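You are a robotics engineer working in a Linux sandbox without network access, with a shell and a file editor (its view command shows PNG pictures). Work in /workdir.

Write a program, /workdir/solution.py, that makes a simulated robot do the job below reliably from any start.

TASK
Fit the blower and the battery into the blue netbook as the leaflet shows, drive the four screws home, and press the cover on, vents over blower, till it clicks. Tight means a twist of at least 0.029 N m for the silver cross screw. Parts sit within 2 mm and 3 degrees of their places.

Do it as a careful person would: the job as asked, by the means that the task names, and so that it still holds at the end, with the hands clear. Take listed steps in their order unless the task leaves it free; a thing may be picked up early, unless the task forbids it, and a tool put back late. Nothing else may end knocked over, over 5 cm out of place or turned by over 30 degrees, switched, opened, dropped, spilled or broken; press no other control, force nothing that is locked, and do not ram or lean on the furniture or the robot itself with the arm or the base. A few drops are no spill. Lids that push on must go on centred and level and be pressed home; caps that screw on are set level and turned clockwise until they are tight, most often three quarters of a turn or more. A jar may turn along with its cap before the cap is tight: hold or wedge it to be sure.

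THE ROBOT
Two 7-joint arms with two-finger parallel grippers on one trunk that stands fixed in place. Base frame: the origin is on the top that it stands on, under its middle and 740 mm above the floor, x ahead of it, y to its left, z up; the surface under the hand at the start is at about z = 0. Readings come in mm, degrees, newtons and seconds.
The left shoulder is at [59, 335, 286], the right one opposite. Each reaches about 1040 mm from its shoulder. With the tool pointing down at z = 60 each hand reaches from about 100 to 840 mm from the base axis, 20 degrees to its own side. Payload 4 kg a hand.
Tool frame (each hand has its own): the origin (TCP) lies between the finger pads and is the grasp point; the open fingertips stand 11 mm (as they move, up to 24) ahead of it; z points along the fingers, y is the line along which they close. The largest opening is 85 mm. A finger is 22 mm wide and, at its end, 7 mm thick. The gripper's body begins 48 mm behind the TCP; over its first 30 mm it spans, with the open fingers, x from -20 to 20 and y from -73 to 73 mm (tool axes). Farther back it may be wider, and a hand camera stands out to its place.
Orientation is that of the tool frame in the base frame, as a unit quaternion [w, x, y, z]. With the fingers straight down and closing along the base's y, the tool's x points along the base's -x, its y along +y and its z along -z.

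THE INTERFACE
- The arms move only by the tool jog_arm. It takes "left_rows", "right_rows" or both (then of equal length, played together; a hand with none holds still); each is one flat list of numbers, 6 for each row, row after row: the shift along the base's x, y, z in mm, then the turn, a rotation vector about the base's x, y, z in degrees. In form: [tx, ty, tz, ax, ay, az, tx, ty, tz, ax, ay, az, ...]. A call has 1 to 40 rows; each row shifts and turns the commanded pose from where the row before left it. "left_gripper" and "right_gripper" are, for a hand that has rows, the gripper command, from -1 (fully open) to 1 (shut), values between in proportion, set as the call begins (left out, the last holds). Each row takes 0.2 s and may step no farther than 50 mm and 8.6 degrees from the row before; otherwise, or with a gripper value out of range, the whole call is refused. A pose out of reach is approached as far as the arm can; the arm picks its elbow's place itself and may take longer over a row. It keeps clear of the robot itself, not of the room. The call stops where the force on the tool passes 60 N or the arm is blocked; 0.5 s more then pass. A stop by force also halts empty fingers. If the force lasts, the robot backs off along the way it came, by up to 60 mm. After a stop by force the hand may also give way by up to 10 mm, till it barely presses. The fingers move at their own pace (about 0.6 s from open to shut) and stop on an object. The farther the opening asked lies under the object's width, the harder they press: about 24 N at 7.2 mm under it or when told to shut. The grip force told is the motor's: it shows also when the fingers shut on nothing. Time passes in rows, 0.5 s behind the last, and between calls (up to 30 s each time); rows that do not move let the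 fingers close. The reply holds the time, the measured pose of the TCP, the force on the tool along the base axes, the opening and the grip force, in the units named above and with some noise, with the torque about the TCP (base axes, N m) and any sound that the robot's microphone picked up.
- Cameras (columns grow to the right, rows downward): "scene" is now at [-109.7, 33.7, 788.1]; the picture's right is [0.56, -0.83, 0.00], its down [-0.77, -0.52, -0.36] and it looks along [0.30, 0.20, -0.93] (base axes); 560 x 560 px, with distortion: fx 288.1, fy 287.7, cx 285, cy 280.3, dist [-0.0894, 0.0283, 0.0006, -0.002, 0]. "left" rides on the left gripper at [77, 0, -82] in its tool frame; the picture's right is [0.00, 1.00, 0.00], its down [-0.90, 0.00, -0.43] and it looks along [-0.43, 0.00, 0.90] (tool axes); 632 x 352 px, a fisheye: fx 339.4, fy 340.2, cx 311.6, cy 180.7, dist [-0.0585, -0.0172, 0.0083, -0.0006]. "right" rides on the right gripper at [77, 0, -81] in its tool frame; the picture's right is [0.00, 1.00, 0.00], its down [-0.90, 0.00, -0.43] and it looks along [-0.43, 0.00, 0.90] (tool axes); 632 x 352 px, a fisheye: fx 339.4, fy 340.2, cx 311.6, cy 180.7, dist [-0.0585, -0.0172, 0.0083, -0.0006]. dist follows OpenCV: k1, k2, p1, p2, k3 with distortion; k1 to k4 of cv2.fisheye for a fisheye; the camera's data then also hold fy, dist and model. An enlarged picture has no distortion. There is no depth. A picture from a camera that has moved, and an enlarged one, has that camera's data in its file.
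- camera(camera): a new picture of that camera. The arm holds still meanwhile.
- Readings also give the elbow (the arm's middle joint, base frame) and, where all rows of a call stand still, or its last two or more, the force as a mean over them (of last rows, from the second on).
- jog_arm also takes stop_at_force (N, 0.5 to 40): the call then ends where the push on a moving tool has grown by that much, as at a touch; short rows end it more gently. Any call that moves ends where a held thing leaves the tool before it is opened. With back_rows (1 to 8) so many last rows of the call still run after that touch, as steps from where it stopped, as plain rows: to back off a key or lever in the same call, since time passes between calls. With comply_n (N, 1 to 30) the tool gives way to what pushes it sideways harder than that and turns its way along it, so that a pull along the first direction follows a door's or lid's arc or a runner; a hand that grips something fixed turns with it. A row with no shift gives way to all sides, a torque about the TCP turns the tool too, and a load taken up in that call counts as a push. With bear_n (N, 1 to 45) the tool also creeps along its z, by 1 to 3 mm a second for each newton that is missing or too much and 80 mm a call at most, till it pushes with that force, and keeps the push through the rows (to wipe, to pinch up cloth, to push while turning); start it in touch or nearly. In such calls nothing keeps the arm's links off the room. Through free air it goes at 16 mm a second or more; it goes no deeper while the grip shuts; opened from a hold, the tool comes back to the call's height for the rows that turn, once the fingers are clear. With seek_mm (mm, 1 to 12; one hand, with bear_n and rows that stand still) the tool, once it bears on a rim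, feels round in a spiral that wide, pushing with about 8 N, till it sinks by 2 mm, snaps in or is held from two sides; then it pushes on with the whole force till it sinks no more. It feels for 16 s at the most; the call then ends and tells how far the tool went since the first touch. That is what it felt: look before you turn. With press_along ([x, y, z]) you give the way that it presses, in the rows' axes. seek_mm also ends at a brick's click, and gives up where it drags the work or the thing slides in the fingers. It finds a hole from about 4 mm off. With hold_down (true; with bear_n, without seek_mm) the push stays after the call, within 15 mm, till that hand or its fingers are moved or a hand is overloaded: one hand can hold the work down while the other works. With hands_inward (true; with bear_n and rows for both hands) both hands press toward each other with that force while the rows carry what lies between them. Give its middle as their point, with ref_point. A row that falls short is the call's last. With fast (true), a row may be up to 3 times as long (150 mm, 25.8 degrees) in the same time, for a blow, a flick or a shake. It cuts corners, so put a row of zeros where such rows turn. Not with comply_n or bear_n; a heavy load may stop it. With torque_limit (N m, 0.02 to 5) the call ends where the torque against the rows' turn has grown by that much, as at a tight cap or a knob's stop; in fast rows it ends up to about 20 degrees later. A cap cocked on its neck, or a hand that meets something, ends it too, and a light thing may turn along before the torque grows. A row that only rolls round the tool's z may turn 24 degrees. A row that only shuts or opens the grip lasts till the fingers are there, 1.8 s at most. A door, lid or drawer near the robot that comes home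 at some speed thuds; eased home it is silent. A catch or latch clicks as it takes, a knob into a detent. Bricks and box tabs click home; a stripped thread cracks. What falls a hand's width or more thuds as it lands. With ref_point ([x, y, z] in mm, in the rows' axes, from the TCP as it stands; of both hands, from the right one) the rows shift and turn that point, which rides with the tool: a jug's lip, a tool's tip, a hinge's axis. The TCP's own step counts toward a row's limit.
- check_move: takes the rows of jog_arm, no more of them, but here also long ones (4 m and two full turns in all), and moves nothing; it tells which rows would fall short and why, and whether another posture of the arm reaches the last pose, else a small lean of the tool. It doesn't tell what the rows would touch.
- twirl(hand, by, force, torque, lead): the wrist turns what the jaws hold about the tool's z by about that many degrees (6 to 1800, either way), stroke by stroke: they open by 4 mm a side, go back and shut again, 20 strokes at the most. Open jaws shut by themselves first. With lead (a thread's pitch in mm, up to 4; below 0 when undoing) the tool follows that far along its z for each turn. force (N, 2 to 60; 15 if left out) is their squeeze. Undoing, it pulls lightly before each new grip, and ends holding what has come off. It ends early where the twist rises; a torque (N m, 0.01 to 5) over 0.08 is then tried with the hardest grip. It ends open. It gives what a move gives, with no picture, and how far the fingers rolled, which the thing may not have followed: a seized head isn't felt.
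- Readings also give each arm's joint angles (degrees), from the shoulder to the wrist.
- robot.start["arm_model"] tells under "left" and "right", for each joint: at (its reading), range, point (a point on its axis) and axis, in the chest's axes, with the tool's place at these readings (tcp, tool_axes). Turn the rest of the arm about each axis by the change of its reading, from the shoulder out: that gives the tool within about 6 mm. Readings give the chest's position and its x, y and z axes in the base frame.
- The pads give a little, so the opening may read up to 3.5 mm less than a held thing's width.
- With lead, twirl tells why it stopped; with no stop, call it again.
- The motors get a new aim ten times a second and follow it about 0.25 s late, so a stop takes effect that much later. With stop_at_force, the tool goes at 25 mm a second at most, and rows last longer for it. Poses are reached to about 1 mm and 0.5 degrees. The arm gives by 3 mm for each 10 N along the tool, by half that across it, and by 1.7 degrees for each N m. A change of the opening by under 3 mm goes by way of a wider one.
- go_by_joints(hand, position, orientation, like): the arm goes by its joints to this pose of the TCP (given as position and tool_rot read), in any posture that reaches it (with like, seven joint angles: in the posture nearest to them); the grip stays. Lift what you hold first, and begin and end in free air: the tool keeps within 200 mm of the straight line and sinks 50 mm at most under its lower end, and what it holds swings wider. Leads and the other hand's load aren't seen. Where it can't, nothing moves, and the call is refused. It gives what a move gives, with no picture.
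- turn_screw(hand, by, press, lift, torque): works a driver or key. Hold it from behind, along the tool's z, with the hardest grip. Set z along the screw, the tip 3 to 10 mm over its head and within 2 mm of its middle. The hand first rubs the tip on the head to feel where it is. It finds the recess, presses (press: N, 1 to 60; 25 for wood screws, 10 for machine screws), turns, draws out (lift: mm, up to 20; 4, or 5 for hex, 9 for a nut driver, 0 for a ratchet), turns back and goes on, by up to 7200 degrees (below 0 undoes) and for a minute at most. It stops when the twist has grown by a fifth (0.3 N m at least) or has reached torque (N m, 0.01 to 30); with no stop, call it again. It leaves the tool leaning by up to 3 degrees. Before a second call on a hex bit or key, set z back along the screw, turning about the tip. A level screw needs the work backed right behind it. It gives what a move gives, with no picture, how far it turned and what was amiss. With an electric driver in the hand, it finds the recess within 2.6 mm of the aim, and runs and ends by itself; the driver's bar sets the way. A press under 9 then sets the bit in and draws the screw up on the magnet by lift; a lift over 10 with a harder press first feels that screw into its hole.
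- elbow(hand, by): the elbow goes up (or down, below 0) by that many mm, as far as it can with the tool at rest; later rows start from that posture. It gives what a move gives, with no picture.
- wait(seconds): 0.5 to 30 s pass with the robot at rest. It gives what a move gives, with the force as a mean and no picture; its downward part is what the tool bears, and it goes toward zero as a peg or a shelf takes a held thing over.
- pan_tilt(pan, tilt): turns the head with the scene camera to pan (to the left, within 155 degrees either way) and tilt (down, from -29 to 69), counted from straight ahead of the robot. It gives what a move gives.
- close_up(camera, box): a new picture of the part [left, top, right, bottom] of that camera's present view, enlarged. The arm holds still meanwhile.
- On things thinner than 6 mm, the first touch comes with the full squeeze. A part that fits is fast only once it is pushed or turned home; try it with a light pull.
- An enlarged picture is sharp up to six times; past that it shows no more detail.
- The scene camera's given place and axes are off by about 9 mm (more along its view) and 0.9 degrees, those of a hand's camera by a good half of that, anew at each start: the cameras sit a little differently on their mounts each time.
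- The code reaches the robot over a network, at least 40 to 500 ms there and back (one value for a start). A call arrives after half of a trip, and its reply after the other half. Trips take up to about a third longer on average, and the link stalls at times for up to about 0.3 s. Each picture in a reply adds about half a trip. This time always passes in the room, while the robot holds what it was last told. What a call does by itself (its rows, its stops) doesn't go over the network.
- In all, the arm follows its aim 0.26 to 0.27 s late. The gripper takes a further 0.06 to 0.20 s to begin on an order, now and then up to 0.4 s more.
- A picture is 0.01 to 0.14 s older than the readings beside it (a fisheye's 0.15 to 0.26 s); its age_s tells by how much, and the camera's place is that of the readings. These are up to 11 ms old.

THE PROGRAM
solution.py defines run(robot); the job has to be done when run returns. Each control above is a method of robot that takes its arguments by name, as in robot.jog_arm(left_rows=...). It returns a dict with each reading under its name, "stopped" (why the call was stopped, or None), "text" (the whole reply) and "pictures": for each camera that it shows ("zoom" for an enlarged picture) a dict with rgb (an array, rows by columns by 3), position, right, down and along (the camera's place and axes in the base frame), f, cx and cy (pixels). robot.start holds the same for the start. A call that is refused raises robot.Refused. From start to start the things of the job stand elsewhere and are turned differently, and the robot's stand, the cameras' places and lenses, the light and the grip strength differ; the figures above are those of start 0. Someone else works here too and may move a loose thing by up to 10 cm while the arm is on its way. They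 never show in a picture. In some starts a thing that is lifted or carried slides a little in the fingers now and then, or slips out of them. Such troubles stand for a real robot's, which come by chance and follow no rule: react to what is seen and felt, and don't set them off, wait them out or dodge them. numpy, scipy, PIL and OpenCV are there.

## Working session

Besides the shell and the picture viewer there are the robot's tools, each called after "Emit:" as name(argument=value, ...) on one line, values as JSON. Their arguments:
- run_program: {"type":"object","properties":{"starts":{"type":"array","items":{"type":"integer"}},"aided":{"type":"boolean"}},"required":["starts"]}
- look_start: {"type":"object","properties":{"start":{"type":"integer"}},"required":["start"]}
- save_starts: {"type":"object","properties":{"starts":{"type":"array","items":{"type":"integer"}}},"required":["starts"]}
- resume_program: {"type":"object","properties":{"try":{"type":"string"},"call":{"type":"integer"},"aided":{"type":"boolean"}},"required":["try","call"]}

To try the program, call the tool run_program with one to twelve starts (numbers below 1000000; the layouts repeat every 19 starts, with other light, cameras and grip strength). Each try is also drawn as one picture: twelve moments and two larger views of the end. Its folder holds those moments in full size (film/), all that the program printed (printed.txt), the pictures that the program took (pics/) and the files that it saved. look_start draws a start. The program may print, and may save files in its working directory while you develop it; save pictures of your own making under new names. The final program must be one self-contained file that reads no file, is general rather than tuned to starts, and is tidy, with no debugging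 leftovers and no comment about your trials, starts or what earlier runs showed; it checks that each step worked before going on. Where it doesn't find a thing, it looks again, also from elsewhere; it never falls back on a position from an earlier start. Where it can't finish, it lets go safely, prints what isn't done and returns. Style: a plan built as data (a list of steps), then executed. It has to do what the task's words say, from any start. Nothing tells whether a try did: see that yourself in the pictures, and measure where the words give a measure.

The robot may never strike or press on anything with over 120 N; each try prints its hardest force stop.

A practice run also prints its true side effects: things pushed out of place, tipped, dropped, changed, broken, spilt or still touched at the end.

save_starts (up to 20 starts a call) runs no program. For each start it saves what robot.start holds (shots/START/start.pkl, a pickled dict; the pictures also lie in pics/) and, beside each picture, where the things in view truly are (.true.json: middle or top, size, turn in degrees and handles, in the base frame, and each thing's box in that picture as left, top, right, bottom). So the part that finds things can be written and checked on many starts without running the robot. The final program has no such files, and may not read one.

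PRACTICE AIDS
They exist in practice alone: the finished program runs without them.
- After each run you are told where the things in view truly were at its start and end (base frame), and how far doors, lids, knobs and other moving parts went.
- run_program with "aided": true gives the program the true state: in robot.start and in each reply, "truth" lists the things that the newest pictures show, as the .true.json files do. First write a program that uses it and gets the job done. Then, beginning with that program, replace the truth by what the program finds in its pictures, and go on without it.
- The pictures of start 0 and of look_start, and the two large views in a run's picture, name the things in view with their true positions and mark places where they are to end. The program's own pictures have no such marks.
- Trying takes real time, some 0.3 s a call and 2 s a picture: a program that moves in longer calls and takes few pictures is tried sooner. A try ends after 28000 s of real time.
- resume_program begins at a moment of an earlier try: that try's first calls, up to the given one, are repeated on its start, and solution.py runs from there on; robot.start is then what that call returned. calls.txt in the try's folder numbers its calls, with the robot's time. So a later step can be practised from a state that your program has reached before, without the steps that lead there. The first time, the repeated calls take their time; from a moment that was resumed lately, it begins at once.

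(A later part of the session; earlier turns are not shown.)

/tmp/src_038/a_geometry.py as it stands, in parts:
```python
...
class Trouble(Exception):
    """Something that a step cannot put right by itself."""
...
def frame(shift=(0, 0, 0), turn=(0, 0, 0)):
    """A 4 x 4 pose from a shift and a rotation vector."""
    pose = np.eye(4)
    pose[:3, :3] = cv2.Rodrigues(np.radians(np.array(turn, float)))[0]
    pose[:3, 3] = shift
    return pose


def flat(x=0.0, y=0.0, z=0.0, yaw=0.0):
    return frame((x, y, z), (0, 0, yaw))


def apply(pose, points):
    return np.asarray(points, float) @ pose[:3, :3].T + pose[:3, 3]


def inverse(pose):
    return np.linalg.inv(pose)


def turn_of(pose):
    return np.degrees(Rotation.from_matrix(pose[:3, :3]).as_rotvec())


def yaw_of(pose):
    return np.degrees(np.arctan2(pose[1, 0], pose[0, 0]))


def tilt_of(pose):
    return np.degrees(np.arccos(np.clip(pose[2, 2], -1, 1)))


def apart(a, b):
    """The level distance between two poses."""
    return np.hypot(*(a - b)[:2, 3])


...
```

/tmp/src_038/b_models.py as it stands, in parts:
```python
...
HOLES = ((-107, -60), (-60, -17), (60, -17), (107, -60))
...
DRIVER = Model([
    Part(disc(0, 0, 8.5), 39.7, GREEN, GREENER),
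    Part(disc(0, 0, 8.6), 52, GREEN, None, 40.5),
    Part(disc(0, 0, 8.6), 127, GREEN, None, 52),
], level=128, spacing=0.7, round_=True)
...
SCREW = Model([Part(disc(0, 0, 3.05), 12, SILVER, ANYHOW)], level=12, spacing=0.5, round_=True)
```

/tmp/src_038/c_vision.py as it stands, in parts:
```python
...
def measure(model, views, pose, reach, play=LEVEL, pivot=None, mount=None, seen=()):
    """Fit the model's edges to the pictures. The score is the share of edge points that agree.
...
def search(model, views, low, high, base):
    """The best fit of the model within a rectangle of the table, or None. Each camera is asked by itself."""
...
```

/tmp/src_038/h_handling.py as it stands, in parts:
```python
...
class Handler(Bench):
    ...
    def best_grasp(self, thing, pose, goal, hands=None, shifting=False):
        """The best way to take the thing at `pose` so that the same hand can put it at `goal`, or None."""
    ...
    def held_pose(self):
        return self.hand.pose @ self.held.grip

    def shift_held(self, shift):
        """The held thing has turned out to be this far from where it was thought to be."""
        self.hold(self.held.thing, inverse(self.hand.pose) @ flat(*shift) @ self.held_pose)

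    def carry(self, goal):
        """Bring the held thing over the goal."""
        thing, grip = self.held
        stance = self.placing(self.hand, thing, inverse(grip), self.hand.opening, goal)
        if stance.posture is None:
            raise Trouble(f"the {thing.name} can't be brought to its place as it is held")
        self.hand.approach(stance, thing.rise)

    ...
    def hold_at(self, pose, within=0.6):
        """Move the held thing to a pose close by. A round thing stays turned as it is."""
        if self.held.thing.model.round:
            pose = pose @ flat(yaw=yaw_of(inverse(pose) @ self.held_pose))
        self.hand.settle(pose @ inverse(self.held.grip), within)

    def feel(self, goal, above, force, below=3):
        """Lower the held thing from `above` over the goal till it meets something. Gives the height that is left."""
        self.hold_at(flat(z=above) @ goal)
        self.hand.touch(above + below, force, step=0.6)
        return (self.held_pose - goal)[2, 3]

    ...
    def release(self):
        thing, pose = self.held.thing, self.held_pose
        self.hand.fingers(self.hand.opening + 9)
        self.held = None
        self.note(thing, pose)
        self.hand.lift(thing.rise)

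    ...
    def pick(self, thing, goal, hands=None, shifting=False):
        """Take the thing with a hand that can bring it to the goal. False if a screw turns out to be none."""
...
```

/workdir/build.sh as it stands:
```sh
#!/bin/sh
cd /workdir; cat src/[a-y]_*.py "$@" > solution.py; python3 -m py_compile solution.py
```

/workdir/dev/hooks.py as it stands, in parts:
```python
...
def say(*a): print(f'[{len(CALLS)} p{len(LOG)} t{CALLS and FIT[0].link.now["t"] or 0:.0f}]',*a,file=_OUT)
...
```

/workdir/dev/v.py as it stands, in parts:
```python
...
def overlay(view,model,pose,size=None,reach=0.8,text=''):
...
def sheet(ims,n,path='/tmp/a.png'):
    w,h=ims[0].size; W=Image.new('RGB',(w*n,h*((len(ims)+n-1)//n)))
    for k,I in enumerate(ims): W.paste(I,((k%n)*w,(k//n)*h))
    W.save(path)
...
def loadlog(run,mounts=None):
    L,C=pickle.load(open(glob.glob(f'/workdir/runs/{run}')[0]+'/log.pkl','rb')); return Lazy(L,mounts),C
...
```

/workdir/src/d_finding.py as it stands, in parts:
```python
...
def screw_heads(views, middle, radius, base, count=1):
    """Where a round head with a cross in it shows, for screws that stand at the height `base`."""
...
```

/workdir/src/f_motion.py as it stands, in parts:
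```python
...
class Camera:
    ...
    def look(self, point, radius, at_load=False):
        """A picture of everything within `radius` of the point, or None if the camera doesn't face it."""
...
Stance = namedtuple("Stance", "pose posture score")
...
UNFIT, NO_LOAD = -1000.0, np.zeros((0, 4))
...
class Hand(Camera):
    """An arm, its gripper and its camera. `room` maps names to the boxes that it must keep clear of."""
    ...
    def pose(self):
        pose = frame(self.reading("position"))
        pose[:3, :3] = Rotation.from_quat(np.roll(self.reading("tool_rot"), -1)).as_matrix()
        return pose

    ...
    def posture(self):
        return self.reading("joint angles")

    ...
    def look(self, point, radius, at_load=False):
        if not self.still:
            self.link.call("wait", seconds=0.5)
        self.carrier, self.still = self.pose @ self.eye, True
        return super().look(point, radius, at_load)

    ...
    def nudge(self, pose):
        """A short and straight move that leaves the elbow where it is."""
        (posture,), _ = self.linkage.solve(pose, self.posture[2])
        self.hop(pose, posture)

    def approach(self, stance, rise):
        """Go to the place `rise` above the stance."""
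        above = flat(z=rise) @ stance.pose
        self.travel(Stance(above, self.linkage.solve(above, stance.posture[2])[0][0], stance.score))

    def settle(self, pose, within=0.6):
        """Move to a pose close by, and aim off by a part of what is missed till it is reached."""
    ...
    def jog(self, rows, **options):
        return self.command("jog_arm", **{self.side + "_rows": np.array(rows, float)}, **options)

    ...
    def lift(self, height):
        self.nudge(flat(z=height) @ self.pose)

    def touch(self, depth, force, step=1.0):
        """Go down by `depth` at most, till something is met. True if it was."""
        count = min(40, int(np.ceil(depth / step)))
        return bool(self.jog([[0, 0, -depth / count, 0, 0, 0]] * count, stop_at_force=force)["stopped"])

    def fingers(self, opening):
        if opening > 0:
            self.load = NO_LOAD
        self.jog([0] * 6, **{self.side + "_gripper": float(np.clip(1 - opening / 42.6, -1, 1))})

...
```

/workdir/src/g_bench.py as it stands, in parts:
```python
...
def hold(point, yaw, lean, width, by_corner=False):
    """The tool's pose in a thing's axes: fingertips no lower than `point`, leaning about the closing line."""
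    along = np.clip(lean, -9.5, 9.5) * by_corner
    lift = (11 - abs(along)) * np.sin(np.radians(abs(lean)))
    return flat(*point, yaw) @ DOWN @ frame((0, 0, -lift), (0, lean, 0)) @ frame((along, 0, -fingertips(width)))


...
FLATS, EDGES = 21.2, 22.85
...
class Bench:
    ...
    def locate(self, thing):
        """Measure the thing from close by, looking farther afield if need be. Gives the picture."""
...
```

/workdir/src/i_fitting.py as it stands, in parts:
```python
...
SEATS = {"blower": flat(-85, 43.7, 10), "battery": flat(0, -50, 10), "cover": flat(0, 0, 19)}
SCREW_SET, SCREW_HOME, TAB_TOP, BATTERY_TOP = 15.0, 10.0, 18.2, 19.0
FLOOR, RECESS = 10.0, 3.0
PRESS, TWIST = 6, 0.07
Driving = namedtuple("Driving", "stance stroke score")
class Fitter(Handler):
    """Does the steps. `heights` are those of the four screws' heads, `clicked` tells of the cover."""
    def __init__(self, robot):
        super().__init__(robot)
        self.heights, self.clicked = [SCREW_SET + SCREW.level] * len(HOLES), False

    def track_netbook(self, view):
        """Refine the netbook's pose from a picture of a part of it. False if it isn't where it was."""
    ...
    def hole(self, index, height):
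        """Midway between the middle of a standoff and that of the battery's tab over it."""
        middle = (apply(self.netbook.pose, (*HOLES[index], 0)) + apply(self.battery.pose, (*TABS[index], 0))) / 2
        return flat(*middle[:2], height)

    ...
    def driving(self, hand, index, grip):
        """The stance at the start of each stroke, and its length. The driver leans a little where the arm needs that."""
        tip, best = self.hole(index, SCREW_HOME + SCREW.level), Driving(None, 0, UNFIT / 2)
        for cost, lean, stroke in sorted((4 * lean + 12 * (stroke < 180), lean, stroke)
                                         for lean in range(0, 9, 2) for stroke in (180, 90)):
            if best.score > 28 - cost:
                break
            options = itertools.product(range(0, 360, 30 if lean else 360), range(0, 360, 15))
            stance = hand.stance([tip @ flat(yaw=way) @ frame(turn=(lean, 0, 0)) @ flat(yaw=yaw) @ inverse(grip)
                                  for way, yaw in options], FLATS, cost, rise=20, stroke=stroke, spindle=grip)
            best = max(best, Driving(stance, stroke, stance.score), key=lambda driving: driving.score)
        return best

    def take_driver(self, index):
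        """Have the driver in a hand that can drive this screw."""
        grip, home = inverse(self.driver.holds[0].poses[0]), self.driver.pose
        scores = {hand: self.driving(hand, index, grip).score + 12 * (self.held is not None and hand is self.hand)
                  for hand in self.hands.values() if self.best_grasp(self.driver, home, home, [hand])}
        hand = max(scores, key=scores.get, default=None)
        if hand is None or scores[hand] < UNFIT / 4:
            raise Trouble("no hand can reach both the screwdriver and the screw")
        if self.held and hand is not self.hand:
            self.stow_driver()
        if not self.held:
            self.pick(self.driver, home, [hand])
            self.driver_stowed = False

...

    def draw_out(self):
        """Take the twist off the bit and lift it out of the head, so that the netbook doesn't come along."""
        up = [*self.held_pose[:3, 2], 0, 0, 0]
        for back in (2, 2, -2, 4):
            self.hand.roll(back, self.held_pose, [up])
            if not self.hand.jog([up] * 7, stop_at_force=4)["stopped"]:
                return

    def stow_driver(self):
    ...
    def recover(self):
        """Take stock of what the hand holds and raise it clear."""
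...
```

```bash
cd /workdir && ls runs | tail -20 && cat dev/slides.py dev/cl.py dev/pv.py dev/v.py dev/off.py && grep -n "STEP" runs/038_start104/trace.txt && sed -n '/STEP 7/,/STEP 8/p' runs/038_start104/trace.txt | cut -c1-220 | head -70
```

```text
036_start111
036_start116
036_start118
036_start3
037_start111
038_start101
038_start102
038_start103
038_start104
038_start105
038_start106
038_start108
038_start110
038_start111
038_start116
038_start118
038_start3
039_start116
040_start116
041_start116
import sys,pickle,numpy as np,glob
for d in sorted(glob.glob('/workdir/runs/'+sys.argv[1]+'_*')):
    L,C=pickle.load(open(d+'/log.pkl','rb')); out=[]
    for side in('left','right'):
        shut=False
        for i,(c,a,r,tag) in enumerate(C):
            if side+'_gripper' in a: shut=a[side+'_gripper']>0.99; t0=r['t']; held=r[side+'_opening']>3; continue
            if shut and held and 't' in r:
                if r[side+'_gripper_force']<25 or r[side+'_opening']<2.5:
                    out.append((i+1,side,round(r['t']-t0),r[side+'_gripper_force'],r[side+'_opening']))
                    if r[side+'_opening']<2.5: held=False
    print(d[-9:],sorted(out)[:14])
import sys,pickle,numpy as np
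from scipy.spatial.transform import Rotation
L,C=pickle.load(open(f'/workdir/runs/{sys.argv[1]}/log.pkl','rb'))
side=sys.argv[2]
for i in range(int(sys.argv[3]),min(int(sys.argv[4]),len(C))):
    c,a,r,tag=C[i]
    if 't' not in r: print(i+1,c); continue
    o={k:(np.round(v,1).tolist() if np.size(v)<8 else f'{np.size(v)//6}x{np.round(np.ravel(v)[-6:],1).tolist()}') if not isinstance(v,str) else v for k,v in a.items() if k not in('orientation','like','ref_point','hand','position')}
    R=Rotation.from_quat(np.roll(r[side+'_tool_rot'],-1)).as_matrix()
    print(i+1,c[:5],o or '',r['t'],r[side+'_position'],'tilt %.1f'%np.degrees(np.arccos(-R[2,2])),'F',r[side+'_contact_force'],'o',r[side+'_opening'],r[side+'_gripper_force'],(r['stopped'] or '')[:40],*[l for l in r['text'].splitlines() if 'heard' in l])
from v import *
# pv.py run size ncols idx...
V,C=loadlog(sys.argv[1]); size=int(sys.argv[2])
ims=[]
for i in sys.argv[4:]:
    v=V[int(i)]; I=overlay(v,None,None,size,text=f'{i} {v.tag}'); ims.append(I)
sheet(ims,int(sys.argv[3]))
import sys,pickle,glob,numpy as np,cv2,time
from PIL import Image,ImageDraw
for f in sorted(glob.glob('/workdir/src/[a-y]_*.py')): exec(compile(open(f).read(),f,'exec'))
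np.set_printoptions(precision=2,suppress=True,linewidth=170)
def qpose(p,q):
    T=np.eye(4); T[:3,:3]=Rotation.from_quat([q[1],q[2],q[3],q[0]]).as_matrix(); T[:3,3]=p; return T
MOUNT={'left':np.zeros(6),'right':np.zeros(6),'scene':np.zeros(6)}
def oldview(p):
    if p['cam']=='scene':
        c=np.eye(4); c[:3,3]=p['position']; return View(p,c,MOUNT['scene'])
    T=qpose(p['tcp'],p['quat']); v=View(p,T@flat(77.2,0,-81.4),MOUNT[p['cam']]); v.tool=T; return v
def load(r): return pickle.load(open(f'/workdir/runs/{r}_start3/log.pkl','rb'))
def overlay(view,model,pose,size=None,reach=0.8,text=''):
    im=(255*(view.rgb/255)**0.7); im[view.clear==0]*=(1,0.6,0.6); k=2
    I=Image.fromarray(im.astype(np.uint8)).resize((im.shape[1]*k,)*2,Image.BICUBIC); d=ImageDraw.Draw(I)
    if model is not None:
      m=match_edges(model,pose,view,reach)
      for u,f,o in zip(view.pixels(apply(pose,m.points)),m.found,m.offsets):
        x,y=(u+0.5)*k; d.ellipse([x-2,y-2,x+2,y+2],fill=(0,255,0) if f and abs(o)<1 else (255,0,0))
    if size: I=I.resize((size,size),Image.LANCZOS)
    ImageDraw.Draw(I).text((3,3),text,fill=(255,255,0))
    return I
def sheet(ims,n,path='/tmp/a.png'):
    w,h=ims[0].size; W=Image.new('RGB',(w*n,h*((len(ims)+n-1)//n)))
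    for k,I in enumerate(ims): W.paste(I,((k%n)*w,(k//n)*h))
    W.save(path)
def show(T): return np.r_[T[:3,3],yaw_of(T),tilt_of(T)]
class Lazy:
    def __init__(s,L,mounts): s.L,s.mounts=L,mounts
    def __len__(s): return len(s.L)
    def __getitem__(s,i):
        if isinstance(i,slice): return [s[k] for k in range(len(s.L))[i]]
        d=s.L[i]; v=View.__new__(View); v.__dict__.update(d); v.index=i
        v.rgb=cv2.imdecode(np.frombuffer(d['rgb'],np.uint8),1).astype(np.float32); v.clear=cv2.imdecode(np.frombuffer(d['clear'],np.uint8),0)
        if s.mounts is not None: v.mount=s.mounts[d['cam']]
        return v
def loadlog(run,mounts=None):
    L,C=pickle.load(open(glob.glob(f'/workdir/runs/{run}')[0]+'/log.pkl','rb')); return Lazy(L,mounts),C
def truth_of(V,name):
    T=[]
    for v in V:
        for t in v.truth or []:
            if t['name']==name and not any(np.linalg.norm(np.subtract(t['centre'],u['centre']))<3 for u in T): T.append(t)
    return T
from v import *
import types
def _unbox(b):
    if not isinstance(b,dict): return Box(*b)
    t=Terrain.__new__(Terrain); un=lambda a:np.unpackbits(a)[:np.prod(b['shape'])].reshape(b['shape'])>0
    t.chart=Chart([],Terrain.LOW,Terrain.HIGH,0,Terrain.SCALE); t.tall=un(b['tall']); t.mark(un(b['taken'])); return t
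class Rob:
    Refused=RuntimeError
def offline(run,step):
    S=pickle.load(open(f'/workdir/runs/{run}/states.pkl','rb'))[step]
    L,C=pickle.load(open(f'/workdir/runs/{run}/log.pkl','rb'))
    r=Rob(); r.start=S['start']; f=Fitter(r)
    f.link.now=[c[2] for c in C[:S['call']] if 'left_position' in c[2]][-1] if S['call'] else S['start']
    f.room.clear(); f.room.update({k:[_unbox(b) for b in v] for k,v in S['room'].items()})
    for k,c in {**f.hands,'scene':f.head}.items(): c.mount[:]=S['mounts'][k]
    for k,h in f.hands.items(): h.calibrated=S['cal'][k]
    for k,t in f.things.items(): t.pose,t.seat=S['things'][k]
    for n,p in S['screws']: s=new_screw(0); s.name=n; s.pose=p; f.screws.append(s)
    f.hand=f.hands.get(S['hand']); f.__dict__.update(S['plain'])
    if S['held']: f.hold(f.things[S['held'][0]],S['held'][1])
    return f
def why(f,hand,pose,opening,touching):
    q,sp=hand.linkage.solve(pose,0); room=dict(f.room); out={}
    for k,v in room.items():
        f.room.clear(); f.room[k]=v; out[k]=round(float(hand.clearance(q,opening,touching=touching,alone=True)[0]))
    f.room.clear(); base=hand.clearance(q,opening,alone=True)[0]; f.room.update(room)
    return q[0].round(),sp.round(),round(base),{k:v for k,v in out.items() if v<min(8,base-1)}
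1:[0 p0 t0] STEP 0 look at the table
20:[59 p26 t79] STEP 1 fit the blower
48:[99 p30 t175] STEP 2 fit the battery
71:[124 p34 t219] STEP 3 stand a screw in hole 1
93:[164 p45 t276] STEP 4 stand a screw in hole 2
110:[192 p50 t319] STEP 5 stand a screw in hole 3
127:[221 p55 t363] STEP 6 stand a screw in hole 4
144:[252 p60 t416] STEP 7 drive the screw in hole 1 home
225:[377 p79 t665] STEP 8 drive the screw in hole 2 home
269:[436 p90 t787] STEP 8 drive the screw in hole 2 home
309:[495 p100 t901] STEP 9 drive the screw in hole 3 home
405:[641 p123 t1238] STEP 9 drive the screw in hole 3 home
425:[670 p128 t1273] STEP 10 drive the screw in hole 4 home
469:[728 p139 t1396] STEP 10 drive the screw in hole 4 home
510:[790 p149 t1511] STEP 11 put the screwdriver back
532:[858 p151 t1605] STEP 11 put the screwdriver back
538:[873 p153 t1629] STEP 12 press the cover on
567:[926 p163 t1735] STEP 13 take the hands away
[252 p60 t416] STEP 7 drive the screw in hole 1 home
[252 p60 t416]   best_grasp screwdriver -> Grasp(right [0.0, 0.0, 106.0, 90.0, 0.0] [-1.0, 20.0, 0.0, 125.0, -0.0, 34.0, -89.0] 5)
[252 p60 t416]   driving right 0 -> Driving(Stance([224.5, 107.8, 128.0, -90.0, 0.0] [69.0, 33.0, 0.0, 97.0, 0.0, 50.0, 21.0] 34) 180)
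[252 p60 t416]   best_grasp screwdriver -> None
[252 p60 t416]   best_grasp screwdriver -> Grasp(right [0.0, 0.0, 106.0, 90.0, 0.0] [-1.0, 20.0, 0.0, 125.0, -0.0, 34.0, -89.0] 5)
[252 p60 t416]   use right -> right
[257 p61 t425]   search FOOT [p60] -> Fit([382.8, -334.1, 0.0, -0.2, 0.0] 0.83 1.00)
[257 p61 t425]   best_grasp screwdriver -> Grasp(right [0.0, 0.0, 106.0, 90.0, 0.0] [-1.0, 20.0, 0.0, 125.0, -0.0, 34.0, -89.0] 4)
[258 p61 t427]   jog {'right_gripper': 0.17370892018779338} [382.5, -332.0, 181.4, -90.1, 169.9] j3,7 [1.0, -71.0] open 35.2 [0.1, 0.9, -0.1] [0.04, -0.01, 0.04] 
[261 p62 t430]   fit_lying FOOT [p60 p61] -> Fit([382.9, -333.9, 0.0, -1.1, 0.0] 0.84 1.00)
[261 p62 t430]   measure FOOT [p61] -> Fit([382.9, -333.9, 0.0, -1.1, 0.0] 0.80 1.00)
[264 p62 t436]   jog {'right_gripper': 1.0} [383.0, -333.6, 112.1, -90.0, 180.0] j3,7 [0.0, -89.0] open 21.8 [-0.1, -0.6, 0.3] [-0.02, 0.01, -0.04] 
[265 p62 t438]   jog {'right_gripper': 0.17370892018779338} [382.9, -333.6, 112.1, -90.0, 180.0] j3,7 [0.0, -89.0] open 35.5 [0.5, 0.2, -0.5] [0.0, 0.01, 0.01] 
[267 p62 t440]   jog {'right_gripper': 1.0} [382.8, -333.5, 112.1, -85.1, 179.9] j3,7 [1.0, -84.0] open 21.2 [-1.3, 0.0, -0.2] [-0.02, 0.02, -0.01] 
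[267 p62 t440]   hold screwdriver [0.2, -0.0, 106.1, -85.1, 179.9] -> None
[268 p62 t441]   take screwdriver -> True
[268 p62 t441]   driving right 0 -> Driving(Stance([224.4, 107.5, 128.1, -85.1, 0.1] [69.0, 33.0, 0.0, 98.0, 0.0, 50.0, 25.0] 35) 180)
[274 p63 t452]   measure NETBOOK [p62] -> Fit([284.9, 0.8, 0.0, -89.8, 0.0] 0.96 0.31)
[275 p64 t452]   measure DRIVER [p63] -> Fit([224.3, 107.7, 44.2, 179.8, 0.3] 0.87 0.55)
[275 p64 t452]   hold screwdriver [0.4, -0.2, 106.1, -85.1, 179.8] -> None
[280 p64 t462]   feel [279.6, 84.3, 10.0, 180.0, 0.0] 10 -> 0.00
[280 p64 t462]   hold screwdriver [0.4, -0.2, 106.1, -85.1, 179.8] -> None
[283 p65 t464]   measure DRIVER [p64] -> Fit([280.5, 83.9, 41.8, 180.0, 0.3] 0.87 0.55)
[283 p65 t464]   hold screwdriver [-0.3, -0.1, 106.1, -85.1, 179.6] -> None
[286 p66 t466]   measure DRIVER [p65] -> Fit([224.0, 108.7, 40.1, -180.0, 0.4] 0.87 0.55)
[286 p66 t466]   hold screwdriver [-0.0, -0.4, 106.1, -85.1, 179.7] -> None
[286 p66 t466]   screw_heads [p65] [224.4, 107.8, 27.0] -> [Head([224.2, 107.9, 15.0] 0.74 0.10)]
[288 p66 t474]   jog {'bear_n': 6, 'torque_limit': 0.07} [224.8, 108.0, 23.3, 0.2, 0.4] j3,7 [42.0, -128.0] open 21.2 [0.8, -1.6, 5.3] [-0.24, -0.07, 0.01] 
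[292 p67 t481]   measure DRIVER [p66] -> Fit([224.3, 109.0, 39.0, -179.7, 0.9] 0.87 0.55)
[292 p67 t481]   hold screwdriver [-0.1, -0.0, 106.1, -85.1, 179.7] -> None
[292 p67 t481]   screw_heads [p66] [224.2, 107.9, 26.3] -> [Head([224.6, 107.6, 14.3] 0.68 0.09)]
[294 p67 t488]   jog {'bear_n': 6, 'torque_limit': 0.07} [224.7, 108.1, 23.0, -0.2, 0.5] j3,7 [40.0, -129.0] open 21.2 [-0.6, -0.9, 4.2] [-0.12, 0.01, 0.02] 
[298 p68 t495]   measure DRIVER [p67] -> Fit([225.3, 109.7, 39.5, 179.7, 1.1] 0.87 0.55)
[298 p68 t495]   hold screwdriver [0.5, 0.4, 106.1, -85.1, 179.9] -> None
[298 p68 t495]   screw_heads [p67] [224.6, 107.6, 26.0] -> [Head([224.8, 107.8, 14.0] 0.69 0.11)]
[300 p68 t502]   jog {'bear_n': 6, 'torque_limit': 0.07} [224.3, 107.6, 22.8, 0.3, 0.8] j3,7 [38.0, -129.0] open 21.2 [0.4, -1.8, 4.5] [-0.12, 0.06, -0.03] 
[304 p69 t510]   measure DRIVER [p68] -> Fit([224.0, 107.8, 38.6, -180.0, 0.7] 0.87 0.55)
[304 p69 t510]   hold screwdriver [0.6, 0.2, 106.1, -85.1, 179.9] -> None
[304 p69 t510]   screw_heads [p68] [224.8, 107.8, 25.8] -> [Head([224.6, 108.1, 13.8] 0.84 0.17)]
[306 p69 t517]   jog {'bear_n': 6, 'torque_limit': 0.07} [224.5, 107.6, 22.5, -0.0, 0.2] j3,7 [37.0, -131.0] open 21.2 [-0.2, -1.5, 5.0] [-0.26, 0.04, 0.01] 
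[310 p70 t524]   measure DRIVER [p69] -> Fit([223.7, 107.6, 38.3, 179.7, 0.2] 0.87 0.55)
[310 p70 t524]   hold screwdriver [0.4, 0.1, 106.1, -85.1, 179.9] -> None
[310 p70 t524]   screw_heads [p69] [224.6, 108.1, 25.5] -> [Head([224.4, 107.9, 13.5] 0.84 0.11)]
[312 p70 t531]   jog {'bear_n': 6, 'torque_limit': 0.07} [224.8, 107.6, 21.9, -0.2, 0.3] j3,7 [36.0, -132.0] open 21.2 [-0.2, -0.8, 5.4] [-0.14, -0.07, -0.01] 
[316 p71 t538]   measure DRIVER [p70] -> Fit([224.7, 108.2, 38.4, 180.0, 0.1] 0.87 0.55)
[316 p71 t538]   hold screwdriver [0.5, -0.3, 106.1, -85.1, 179.8] -> None
[316 p71 t538]   screw_heads [p70] [224.4, 107.9, 24.9] -> [Head([224.4, 108.0, 12.9] 0.84 0.14)]
[318 p71 t546]   jog {'bear_n': 6, 'torque_limit': 0.07} [224.9, 107.5, 21.6, -0.0, 0.5] j3,7 [35.0, -132.0] open 21.2 [0.6, -1.2, 6.2] [-0.16, -0.03, 0.03] 
[322 p72 t553]   measure DRIVER [p71] -> Fit([224.5, 106.5, 36.8, 179.8, 0.5] 0.87 0.55)
[322 p72 t553]   hold screwdriver [0.3, 0.3, 106.1, -85.1, 180.0] -> None
[322 p72 t553]   screw_heads [p71] [224.4, 108.0, 24.6] -> [Head([224.7, 108.0, 12.6] 0.86 0.12)]
[323 p72 t560]    TRUE silver cross screw [225.0, 108.0, 18.0] 6.0 0 
[324 p72 t560]   jog {'bear_n': 6, 'torque_limit': 0.07} [224.5, 107.5, 21.3, -0.0, 0.3] j3,7 [34.0, -133.0] open 21.2 [-1.0, -1.7, 4.8] [-0.18, 0.12, 0.02] 
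[328 p73 t567]   measure DRIVER [p72] -> Fit([224.3, 108.7, 36.3, 179.7, 0.6] 0.89 0.55)
[328 p73 t567]   hold screwdriver [0.5, -0.3, 106.1, -85.1, 179.8] -> None
[328 p73 t567]   screw_heads [p72] [224.7, 108.0, 24.3] -> [Head([224.6, 108.2, 12.3] 0.77 0.11)]
[330 p73 t574]   jog {'bear_n': 6, 'torque_limit': 0.07} [225.4, 107.4, 21.2, 0.3, 0.5] j3,7 [34.0, -133.0] open 21.2 [-1.5, -2.5, 5.4] [-0.16, 0.14, 0.0] 
[334 p74 t582]   measure DRIVER [p73] -> Fit([225.0, 106.9, 37.4, 180.0, 0.8] 0.87 0.55)
[334 p74 t582]   hold screwdriver [-0.1, 0.0, 106.1, -85.1, 179.7] -> None
[334 p74 t582]   screw_heads [p73] [224.6, 108.2, 24.2] -> [Head([224.7, 107.9, 12.2] 0.85 0.11)]
[336 p74 t589]   jog {'bear_n': 6, 'torque_limit': 0.07} [224.7, 107.8, 20.9, 0.0, 0.4] j3,7 [34.0, -134.0] open 21.2 [-0.7, -2.8, 6.7] [-0.16, 0.15, 0.03] 
[340 p75 t596]   measure DRIVER [p74] -> Fit([225.3, 108.6, 36.9, 179.8, 0.5] 0.87 0.55)
[340 p75 t596]   hold screwdriver [0.1, -0.2, 106.1, -85.1, 179.7] -> None
[340 p75 t596]   screw_heads [p74] [224.7, 107.9, 23.9] -> [Head([224.5, 108.1, 11.9] 0.83 0.11)]
[342 p75 t603]   jog {'bear_n': 6, 'torque_limit': 0.07} [225.2, 107.5, 20.6, 0.3, 0.2] j3,7 [32.0, -134.0] open 21.2 [-0.9, -1.6, 7.3] [-0.21, 0.1, 0.0] 
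[346 p76 t610]   measure DRIVER [p75] -> Fit([225.7, 107.6, 36.7, 180.0, 0.3] 0.87 0.55)
[346 p76 t610]   hold screwdriver [-0.0, -0.0, 106.1, -85.1, 179.8] -> None
[346 p76 t610]   screw_heads [p75] [224.5, 108.1, 23.6] -> [Head([224.8, 108.0, 11.6] 0.85 0.13)]
[348 p76 t618]   jog {'bear_n': 6, 'torque_limit': 0.07} [225.1, 108.0, 19.9, -0.0, 0.5] j3,7 [32.0, -135.0] open 21.2 [-1.3, 0.3, 4.9] [0.01, 0.11, 0.02] 
[354 p77 t628]   measure DRIVER [p76] -> Fit([226.3, 108.6, 35.9, 179.8, 0.6] 0.87 0.55)
```

```bash
cd /workdir && cat > dev/strokes.py <<'EOF'
import sys,pickle,numpy as np,re
for run in sys.argv[1:]:
    print(run); line=''
    for l in open(f'/workdir/runs/{run}/trace.txt'):
        if 'STEP' in l and 'drive' in l or 'STEP 11' in l: print(line); line=l.strip()[:24]+' '
        if not line: continue
        m=re.search(r"jog \{.*torque_limit.*\} \[([^\]]*)\].*open \S+ \[([^\]]*)\] \[[^\]]*\] (.*)",l)
        if m:
            p=eval(m[1]); F=eval(m[2]); line+=f" z{p[2]:.1f}F{np.hypot(F[0],F[1]):.0f}{'T' if 'torque' in m[3] else '!' if m[3].strip() else ''}"
        m=re.search(r"hold screwdriver \[([^\]]*)\]",l)
        if m: p=eval(m[1]); line+=f" ({180-p[4]:.1f})"
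        if 'feel' in l: line+=' G'+l.split('->')[1].strip()
        if 'TROUBLE' in l: line+=' '+l.split('TROUBLE')[1][:60].strip()
        if 'STEP 11' in l: break
EOF
python3 dev/strokes.py 038_start104 038_start105 038_start106 038_start118 038_start108| cut -c1-420
```

```text
038_start104

[252 p60 t416] STEP 7 dr  (0.1) (0.2) G0.00 (0.2) (0.4) (0.3) z23.3F2 (0.3) z23.0F1 (0.1) z22.8F2 (0.1) z22.5F2 (0.1) z21.9F1 (0.2) z21.6F1 (0.0) z21.3F2 (0.2) z21.2F3 (0.3) z20.9F3 (0.3) z20.6F2 (0.2) z19.9F1 (0.0) z19.7F1 (0.3) z19.9F1T (0.3) z19.7F0T
[377 p79 t665] STEP 8 dr  (0.6) G0.30 (0.6) (0.3) (0.5) z23.4F1 (0.5) z23.0F1 (0.9) z22.6F1 (0.1) z24.8F3 (0.2) z24.4F2 (0.2) z23.9F3 (0.3) z23.5F3 (1.7) Trouble('the screwdriver has slid in the fingers') at aim_a
[436 p90 t787] STEP 8 dr  (1.6) G5.10 (1.6) (0.5) (0.6) z20.9F2 (0.6) z20.8F1 (0.6) z20.4F2 (0.8) z20.2F2 (0.8) z19.6F2 (0.9) z19.5F0T (1.1) z19.5F1T
[495 p100 t901] STEP 9 d  (1.4) G-0.10 (1.4) (1.4) (1.5) z23.2F2 (1.1) z24.4F2 (0.2) z26.7F1 (0.3) z26.3F3 (0.5) z26.0F1 (1.7) z25.2F1 (1.5) z25.1F1 (1.5) z25.2F0 (2.0) z26.5F1 (1.8) z26.6F2 (1.9) z26.6F2 (1.5) z24.5F3 (0.8) z26.8F1 (0.2) z26.8F1 (0.8) z26.7F1 (1.5) z26.5F0 (2.3) z26.5F2 (1.5) z19.4F2 (1.5) z21.3F2 (1.6) z27.7F3 Trouble("the screw doesn't get tight") at drive_screw
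[641 p123 t1238] STEP 9   (0.9) G13.40 (0.9) (5.1) (5.3) z19.7F1T (5.6) z19.7F1T
[670 p128 t1273] STEP 10  (5.9) G0.14 (5.9) (6.0) (6.0) z24.2F1 (6.2) z23.2F0 (6.3) z22.8F2 (6.2) z22.5F1 (6.5) z22.2F2 (6.6) z24.1F2 (5.5) z27.1F4 (3.8) Trouble('the screwdriver has slid in the fingers') at aim_a
[728 p139 t1396] STEP 10  (4.0) G5.78 (4.0) (5.4) (5.2) z21.1F1 (5.5) z20.6F2 (5.6) z20.2F2 (5.6) z20.0F1 (5.7) z19.7F2 (5.8) z19.5F0T (6.4) z19.5F0T
038_start105

[256 p65 t389] STEP 7 dr  (0.1) (0.5) G0.10 (0.5) (0.1) (0.6) z23.2F1 (0.5) z22.8F3 (1.0) z22.5F3 (0.9) z22.2F2 (1.1) z21.8F1 (1.2) z21.3F3 (1.0) z21.2F1 (1.4) z20.7F2 (1.1) z20.3F1 (1.4) z20.2F3 (1.5) z19.7F4 (1.9) z19.3F2 (2.2) z19.3F1T (1.9) z19.2F0T
[385 p84 t633] STEP 8 dr  (2.4) G-0.19 (2.4) (2.4) (2.3) z23.2F1 (2.4) z23.0F0 (2.2) z22.7F2 (2.5) z22.4F2 (2.4) z22.0F2 (2.3) z21.7F2 (2.5) z21.5F1 (2.6) z20.9F0 (2.7) z20.8F1 (2.9) z20.4F0 (2.8) z19.9F2 (2.7) z19.6F1 (3.0) z19.6F1T (3.0) z19.6F1T
[492 p101 t845] STEP 9 d  (3.3) G0.21 (3.3) (3.5) (3.5) z23.5F1 (3.4) z23.0F1 (3.5) z22.7F1 (3.8) z22.4F1 (3.8) z22.0F0 (4.0) z21.9F1 (3.9) z21.3F2 (3.9) z21.1F3 (3.8) z20.7F2 (4.1) z20.3F1 (4.4) z20.1F1 (4.4) z19.5F3 (4.5) z19.6F1T (4.8) z19.6F0T
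[598 p118 t1058] STEP 10  (5.2) G0.22 (5.2) (5.6) (5.0) z23.3F1 (5.2) z23.1F1 (5.5) z22.5F0 (5.5) z22.2F2 (5.5) z21.8F2 (5.6) z21.5F3 (5.8) z21.2F2 (5.7) z21.0F2 (6.1) z20.6F3 (6.4) z20.2F3 (6.6) z19.7F1 (6.7) z19.5F1 (7.1) z19.4F1T (7.5) z19.4F0T
038_start106

[240 p60 t360] STEP 7 dr  (0.2) (0.1) G0.01 (0.1) (0.2) (0.1) z23.3F1 (0.2) z23.1F2 (0.1) z22.9F2 (0.2) z22.3F3 (0.1) z22.1F0 (0.3) z21.7F1 (0.1) z21.4F2 (0.0) z20.8F1 (0.2) z20.4F2 (0.1) z20.3F1 (0.0) z20.0F2 (0.1) z19.5F1 (0.2) z19.3F1T (0.2) z19.2F1T
[370 p79 t608] STEP 8 dr  (0.4) G-0.11 (0.4) (0.4) (0.3) z23.4F2 (0.2) z22.9F3 (0.2) z22.6F2 (0.2) z22.2F2 (0.1) z22.0F2 (0.4) z21.6F2 (0.3) z21.3F2 (0.4) z20.7F1 (0.4) z20.6F2 (0.4) z20.1F2 (0.4) z19.8F2 (0.4) z19.4F2 (0.2) z19.4F1T (0.3) z19.2F0T
[478 p96 t822] STEP 9 dr  (0.4) G-0.00 (0.4) (0.5) (0.5) z23.3F1 (0.4) z22.9F2 (0.6) z22.5F2 (0.5) z22.1F1 (0.4) z22.0F1 (0.8) z21.6F2 (0.8) z21.3F2 (0.8) z20.8F3 (0.7) z20.4F2 (0.8) z20.1F2 (0.6) z19.9F3 (0.6) z19.5F2 (0.3) z19.3F1T (0.6) z19.4F1T
[586 p113 t1034] STEP 10  (0.6) G-0.20 (0.6) (0.3) (0.3) z23.4F3 (0.2) z22.9F2 (0.4) z22.8F1 (0.4) z22.4F2 (0.6) z22.0F1 (0.3) z21.7F2 (0.4) z21.2F2 (0.4) z21.0F3 (0.6) z20.5F2 (0.5) z20.2F1 (0.3) z20.0F3 (0.6) z19.5F2 (0.6) z19.4F0T (0.6) z19.5F1T
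038_start118
038_start108

[293 p62 t507] STEP 7 dr  (0.3) (1.1) G-0.10 (1.1) (1.0) (0.9) z23.4F1 (0.8) z23.1F2 (0.8) z22.7F2 (0.7) z22.4F1 (1.2) z21.9F1 (1.0) z21.8F2 (1.0) z21.2F3 (1.3) z21.0F1 (1.0) z20.7F2 (1.2) z20.3F2 (1.1) z19.9F2 (1.2) z19.8F1 (1.6) z20.3F1T (1.5) z19.7F1T (1.5) z19.7F1T
[420 p82 t750] STEP 8 dr  (1.5) G0.20 (1.5) (1.6) (1.3) z23.4F1 (1.6) z23.2F2 (1.5) z22.8F2 (1.5) z22.3F2 (1.7) z22.2F3 (1.7) z21.7F1 (1.9) z21.4F2 (2.0) z21.2F2 (1.7) z20.7F0 (2.2) z20.5F1 (1.9) z20.1F3 (2.2) z19.9F1 (2.1) z19.6F0T (2.3) z19.6F0T
[529 p99 t963] STEP 9 dr  (2.4) G0.20 (2.4) (2.4) (2.4) z23.5F0 (2.4) z23.2F1 (2.1) z22.7F3 (2.3) z22.5F1 (2.5) z22.0F2 (2.7) z21.6F3 (2.7) z21.4F3 (2.8) z21.0F5 (2.9) z20.6F2 (3.0) z20.6F2 (3.1) z20.1F1 (3.0) z19.6F2 (3.2) z19.5F3 (3.5) z19.7F1T (3.3) z19.4F1T
[645 p117 t1190] STEP 10  (3.6) G0.11 (3.6) (3.7) (3.5) z23.4F0 (3.9) z23.0F3 (4.0) z22.6F2 (4.3) z22.2F2 (4.5) z22.1F2 (4.3) z21.6F3 (4.6) z21.4F2 (4.6) z21.0F2 (4.9) z20.7F2 (5.1) z21.6F2 Stuck('go_by_joints was refused: it found no way there; not
[719 p130 t1349] STEP 10  (5.2) G0.02 (5.2) (5.2) (5.1) z20.5F4 Stuck('go_by_joints was refused: it found no way there; not
[735 p134 t1377] STEP 10  (5.2) G0.10 (5.2) (5.2) (5.2) z20.6F2 Stuck('go_by_joints was refused: it found no way there; not
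[751 p138 t1405] STEP 10  (5.2) G0.20 (5.2) (5.3) (5.3) z20.5F5 Stuck('go_by_joints was refused: it found no way there; not
```

```bash
cd /workdir/dev && python3 slides.py 038 && cat > /tmp/s.py <<'EOF'
from v import *
ims=[]
for run,i in (('038_start101',51),('038_start101',52),('038_start102',57),('038_start103',54),('038_start3',58),('038_start105',20)):
    V,C=loadlog(run); v=V[i]; ims.append(overlay(v,None,None,520,text=f'{run} {i} {v.tag} r{v.radius}'))
sheet(ims,3)
EOF
PYTHONPATH=. python3 /tmp/s.py
```

```text
_start101 [(92, 'left', 1, 0.6, 49.1), (161, 'right', 1, 0.8, 52.2), (162, 'right', 2, 21.0, 0.1), (217, 'right', 24, 0.2, 6.4), (218, 'right', 26, 29.6, 0.2)]
_start102 [(243, 'right', 9, 2.4, 1.9)]
_start103 [(93, 'left', 9, 28.6, 0.2), (114, 'left', 5, 28.9, 0.2), (228, 'right', 13, 27.5, 0.0)]
_start104 []
_start105 []
_start106 []
_start108 []
_start110 []
_start111 [(99, 'left', 1, 20.9, 7.4), (100, 'left', 3, 21.0, 7.4), (101, 'left', 4, 20.8, 7.4), (102, 'left', 6, 20.9, 7.4), (103, 'left', 10, 20.4, 7.4), (117, 'left', 2, 20.4, 49.4), (118, 'left', 4, 20.6, 49.4), (119, 'left', 12, 20.7, 49.4), (120, 'left', 20, 20.3, 49.4), (121, 'left', 23, 20.2, 49.4), (122, 'left', 24, 20.3, 49.4), (124, 'left', 27, 20.5, 49.4), (125, 'left', 32, 20.5, 49.4), (126, 'left', 34, 20.1, 49.4)]
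_start116 []
_start118 []
38_start3 [(76, 'right', 8, 31.5, 0.0), (235, 'left', 12, 31.2, 0.1)]Traceback (most recent call last):
  File "/tmp/s.py", line 1, in <module>
    from v import *
  File "/workdir/dev/v.py", line 1, in <module>
    import sys,pickle,glob,numpy as np,cv2,time
ModuleNotFoundError: No module named 'cv2'
```

```bash
cd /workdir/dev && cp /tmp/s.py s4.py && python3 s4.py && echo ok
```

```text
ok
```

View /tmp/a.png

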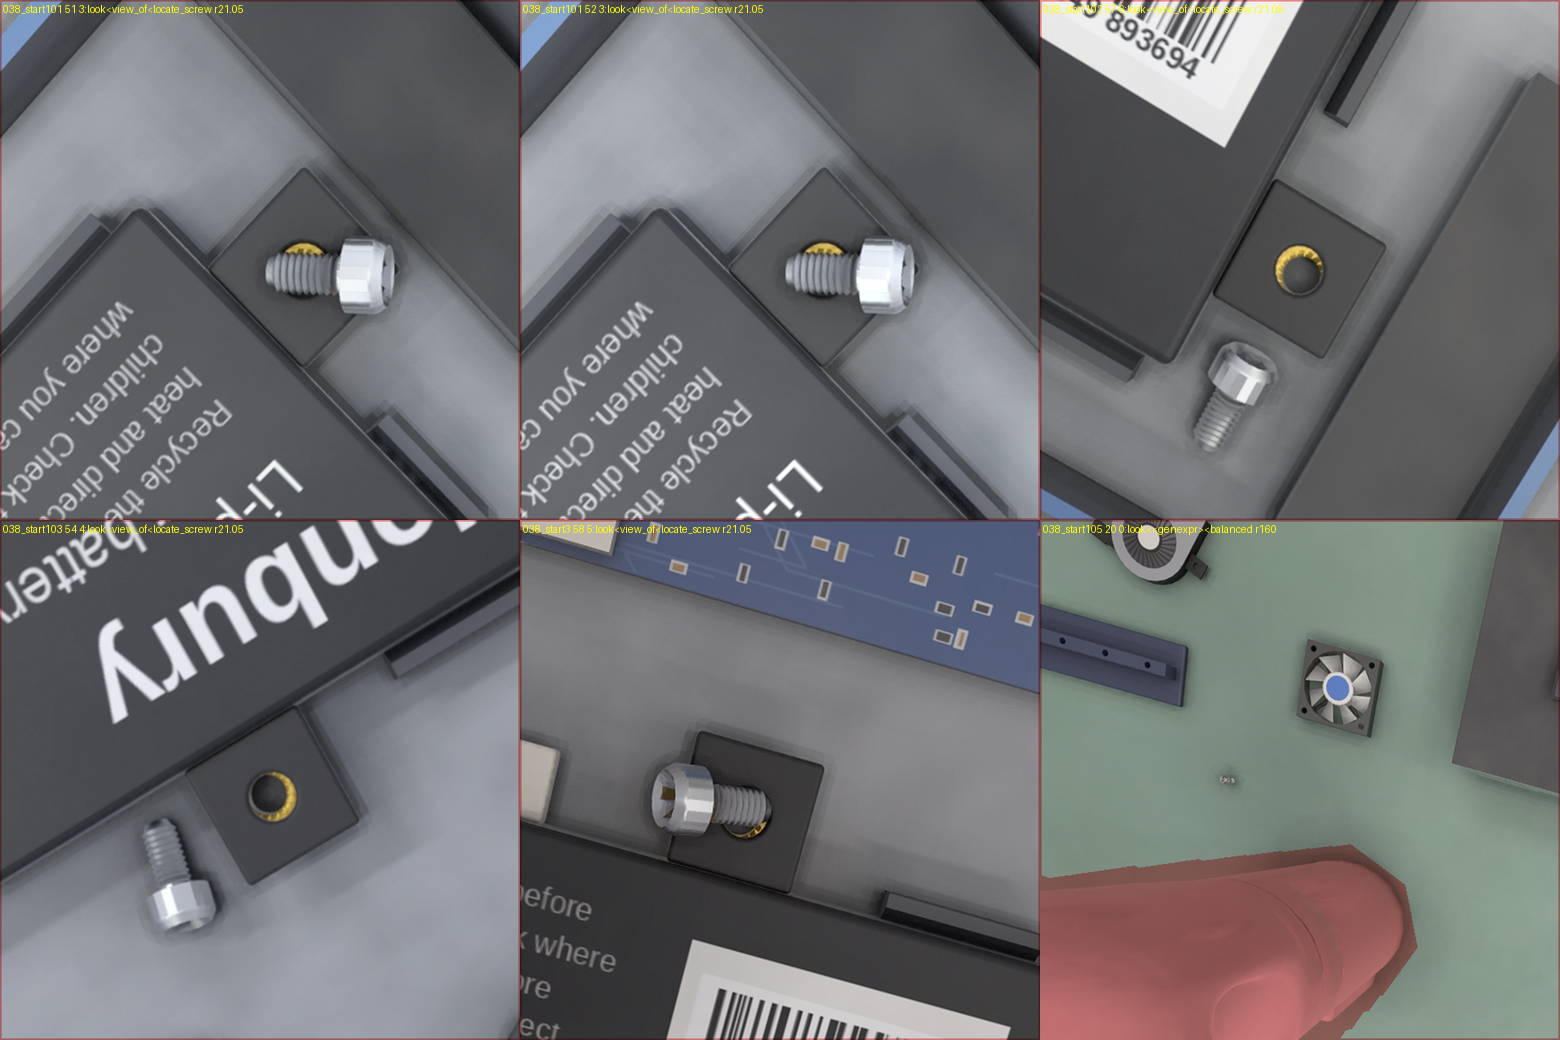

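```bash
cd /workdir && cp -r src /tmp/src_041 && python3 - <<'EOF'
import re
p='src/i_fitting.py'; s=open(p).read()
a=s.index('    def take_driver'); b=s.index('    def draw_out')
s=s[:a]+'''    def driver_askew(self):
        """Has the driver slid or swung so far in the fingers that it needs a new grip?"""
        grip = self.driver.holds[0].poses[0] @ self.held.grip
        return tilt_of(grip) > 6 or abs(grip[2, 3]) > 9

    def take_driver(self, index):
        """Have the driver, well gripped, in a hand that can drive this screw."""
        grip, home = inverse(self.driver.holds[0].poses[0]), self.driver.pose
        scores = {hand: self.driving(hand, index, grip).score + 12 * (self.held is not None and hand is self.hand)
                  for hand in self.hands.values() if self.best_grasp(self.driver, home, home, [hand])}
        hand = max(scores, key=scores.get, default=None)
        if hand is None or scores[hand] < UNFIT / 4:
            raise Trouble("no hand can reach both the screwdriver and the screw")
        if self.held and (hand is not self.hand or self.driver_askew()
                          or self.driving(hand, index, self.held.grip).stance is None):
            self.stow_driver()
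        if not self.held:
            self.pick(self.driver, home, [hand])
            self.driver_stowed = False

    def check_driver(self, reach=8):
        """Measure how the driver has swung in the fingers. Gives the picture, or None if the driver isn't there."""
        hand = self.hand
        view = hand.look(apply(self.held_pose, (0, 0, 12)), 21 + reach, at_load=True)
        fit = measure(DRIVER, [view], self.held_pose, reach, (0, 0.3, 0, 0.3, 4, 0), hand.pose @ flat(z=8))
        if fit.score < 0.5:
            return None
        self.hold(self.driver, inverse(hand.pose) @ fit.pose)
        return view

    def gauge_driver(self, index, axis):
        """Find the driver's tip: by a touch on the netbook's floor, and by a picture."""
        hand = self.hand
        floor = flat(*apply(self.netbook.pose, (0.78 * HOLES[index][0], -5, FLOOR))) @ axis
        hand.lift(max(12, 44 - self.held_pose[2, 3]))
        self.hold_at(flat(z=34) @ floor, 2)
        self.check_driver()
        hand.touch(24, 2, step=2)
        hand.lift(3)
        self.shift_held((0, 0, -self.feel(floor, self.held_pose[2, 3] - FLOOR, 2, below=8)))
        hand.lift(32)
        if not self.check_driver():
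            raise Trouble("the screwdriver doesn't show in the fingers")

    def aim_at_screw(self, head):
        """From one picture: how the driver sits in the fingers, and where the screw's head is now.

        None if the driver has slid.
        """
        before, view = self.held_pose, self.check_driver(3)
        if view is None or apart(before, self.held_pose) > 2.5:
            return None
        seen = screw_heads([view], head, 4, head[2] - SCREW.level)
        if not seen or seen[0].ring < 0.55:
            raise Trouble("the screw is not under the screwdriver")
        return np.r_[seen[0].pose[:2, 3], head[2]]

    def drive_screw(self, index):
        """Turn the screw in, stroke by stroke, till it is down and has stopped two strokes by its twist.

        When a stroke ends at a height that doesn't fit, the driver may have slid and is gauged anew.
        """
        self.take_driver(index)
        hand = self.hand
        for _ in range(2):
            stance, stroke, _ = self.driving(hand, index, self.held.grip)
            if stance is None:
                raise Trouble("the screw can't be reached as the screwdriver is held")
            hand.approach(stance, 22)
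            if self.track_netbook(hand.look(apply(hand.pose, (0, 0, 70)), 110)):
                break
            self.locate(self.netbook)
        axis = frame(turn=turn_of(stance.pose @ self.held.grip))
        head, stops, gauged = self.hole(index, self.heights[index])[:3, 3], 0, False
        for _ in range(4500 // stroke):
            fresh = not gauged
            if fresh:
                self.gauge_driver(index, axis)
            if self.driver_askew():
                raise Trouble("the screwdriver has slid in the fingers")
            hover = flat(*head) @ axis @ flat(z=13) @ inverse(self.held.grip)
            if abs(hand.posture[2]) > 30:
                hand.approach(Stance(hover, stance.posture, 0), 15)
            hand.settle(hover, 3)
            aim = self.aim_at_screw(head)
            gauged = aim is not None
            if gauged:
                head = aim
                top, tight = self.stroke(flat(*head) @ axis, stroke)
                gauged = -1.2 < top - head[2] < 0.9
                if gauged or fresh:
                    self.heights[index] = head[2] = np.clip(top, HEAD_HOME, HEAD_SET)
                stops = stops + 1 if tight and gauged and top < HEAD_HOME + 1.2 else 0
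            if stops == 2:
                return hand.lift(12)
            hand.roll((yaw_of(inverse(self.held_pose) @ axis) + 90) % 360 - 90, self.held_pose)
        raise Trouble("the screw doesn't get tight")

    def stroke(self, head, angle):
        """Set the bit on the head, turn it and lift it. Gives the head's height, and whether the twist rose."""
        hand = self.hand
        hand.settle(head @ flat(z=2.5) @ inverse(self.held.grip), 1)
        reply = hand.roll(-angle, self.held_pose, [[0] * 6] * 3, bear_n=PRESS, torque_limit=TWIST)
        top = self.held_pose[2, 3] + RECESS
        if top < HEAD_HOME + 1.2 or reply["stopped"]:
            self.draw_out()
        hand.nudge(flat(*(max(top, head[2, 3]) + 13 - self.held_pose[2, 3]) * head[:3, 2]) @ hand.pose)
        return top, "torque" in (reply["stopped"] or "")

'''+s[b:]
s=s.replace('''SCREW_SET, SCREW_HOME, TAB_TOP, BATTERY_TOP = 15.0, 10.0, 18.2, 19.0
FLOOR, RECESS = 10.0, 3.0''','''FLOOR, TAB_TOP, BATTERY_TOP = 10.0, 18.2, 19.0
SCREW_SET, HEAD_SET, HEAD_HOME, RECESS = 15.0, 27.0, 22.0, 3.0''')
s=s.replace('[SCREW_SET + SCREW.level] * len(HOLES)','[HEAD_SET] * len(HOLES)').replace('self.hole(index, SCREW_HOME + SCREW.level)','self.hole(index, HEAD_HOME)')
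open(p,'w').write(s)
EOF
cat > dev/r.py <<'EOF'
RESUME=('038_start105',7)
def _run(robot):
    f=Fitter(robot); FIT[0]=f
    OPT={}; LEAN=[None]
    _roll=Hand.roll
    def roll(self,angle,pose,first=(),**o):
        if 'bear_n' in o: o.update(OPT)
        return _roll(self,angle,pose,first,**o)
    Hand.roll=roll
    _drv=Fitter.driving
    def driving(self,hand,index,grip):
        if LEAN[0] is None: return _drv(self,hand,index,grip)
        tip=self.hole(index,HEAD_HOME)
        st=hand.stance([tip@flat(yaw=way)@frame(turn=(LEAN[0],0,0))@flat(yaw=yaw)@inverse(grip) for way,yaw in itertools.product(range(0,360,30),range(0,360,15))],FLATS,0,rise=20,stroke=180,spindle=grip)
        return Driving(st,180,st.score)
    Fitter.driving=driving
    for i,(o,lean) in enumerate((({'comply_n':1},None),({'comply_n':2},None),({},6),({},9))):
        OPT.clear(); OPT.update(o); LEAN[0]=lean; TAG[0]=str(7+i); say('STEP',7+i,'drive',o,lean)
        try: f.drive_screw(i)
        except Trouble as e: say('TROUBLE',e); f.recover()
    say('STEP 11'); h=f.hand
    for k,off in enumerate(((0,0),(1.5,0),(0,-2.2),(-1,1))):
        if not f.held: f.pick(f.driver,f.driver.pose,[h]); f.driver_stowed=False
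        f.locate(f.foot); goal=flat(*f.foot.pose[:2,3],f.driver.base); f.carry(goal); f.check_driver()
        left=f.feel(flat(*off)@goal,38,3)
        if left>5:
            r=h.jog([[0]*6]*5,bear_n=5,seek_mm=4); say(r['text'][-400:]); say('left',(f.held_pose-goal)[:3,3])
            h.nudge(h.pose)
        f.driver_yaw=yaw_of(f.held_pose); f.release(); f.driver_stowed=True
    f.locate(f.foot)
EOF
./build.sh dev/hooks.py dev/r.py
```

```text
(no output)
```

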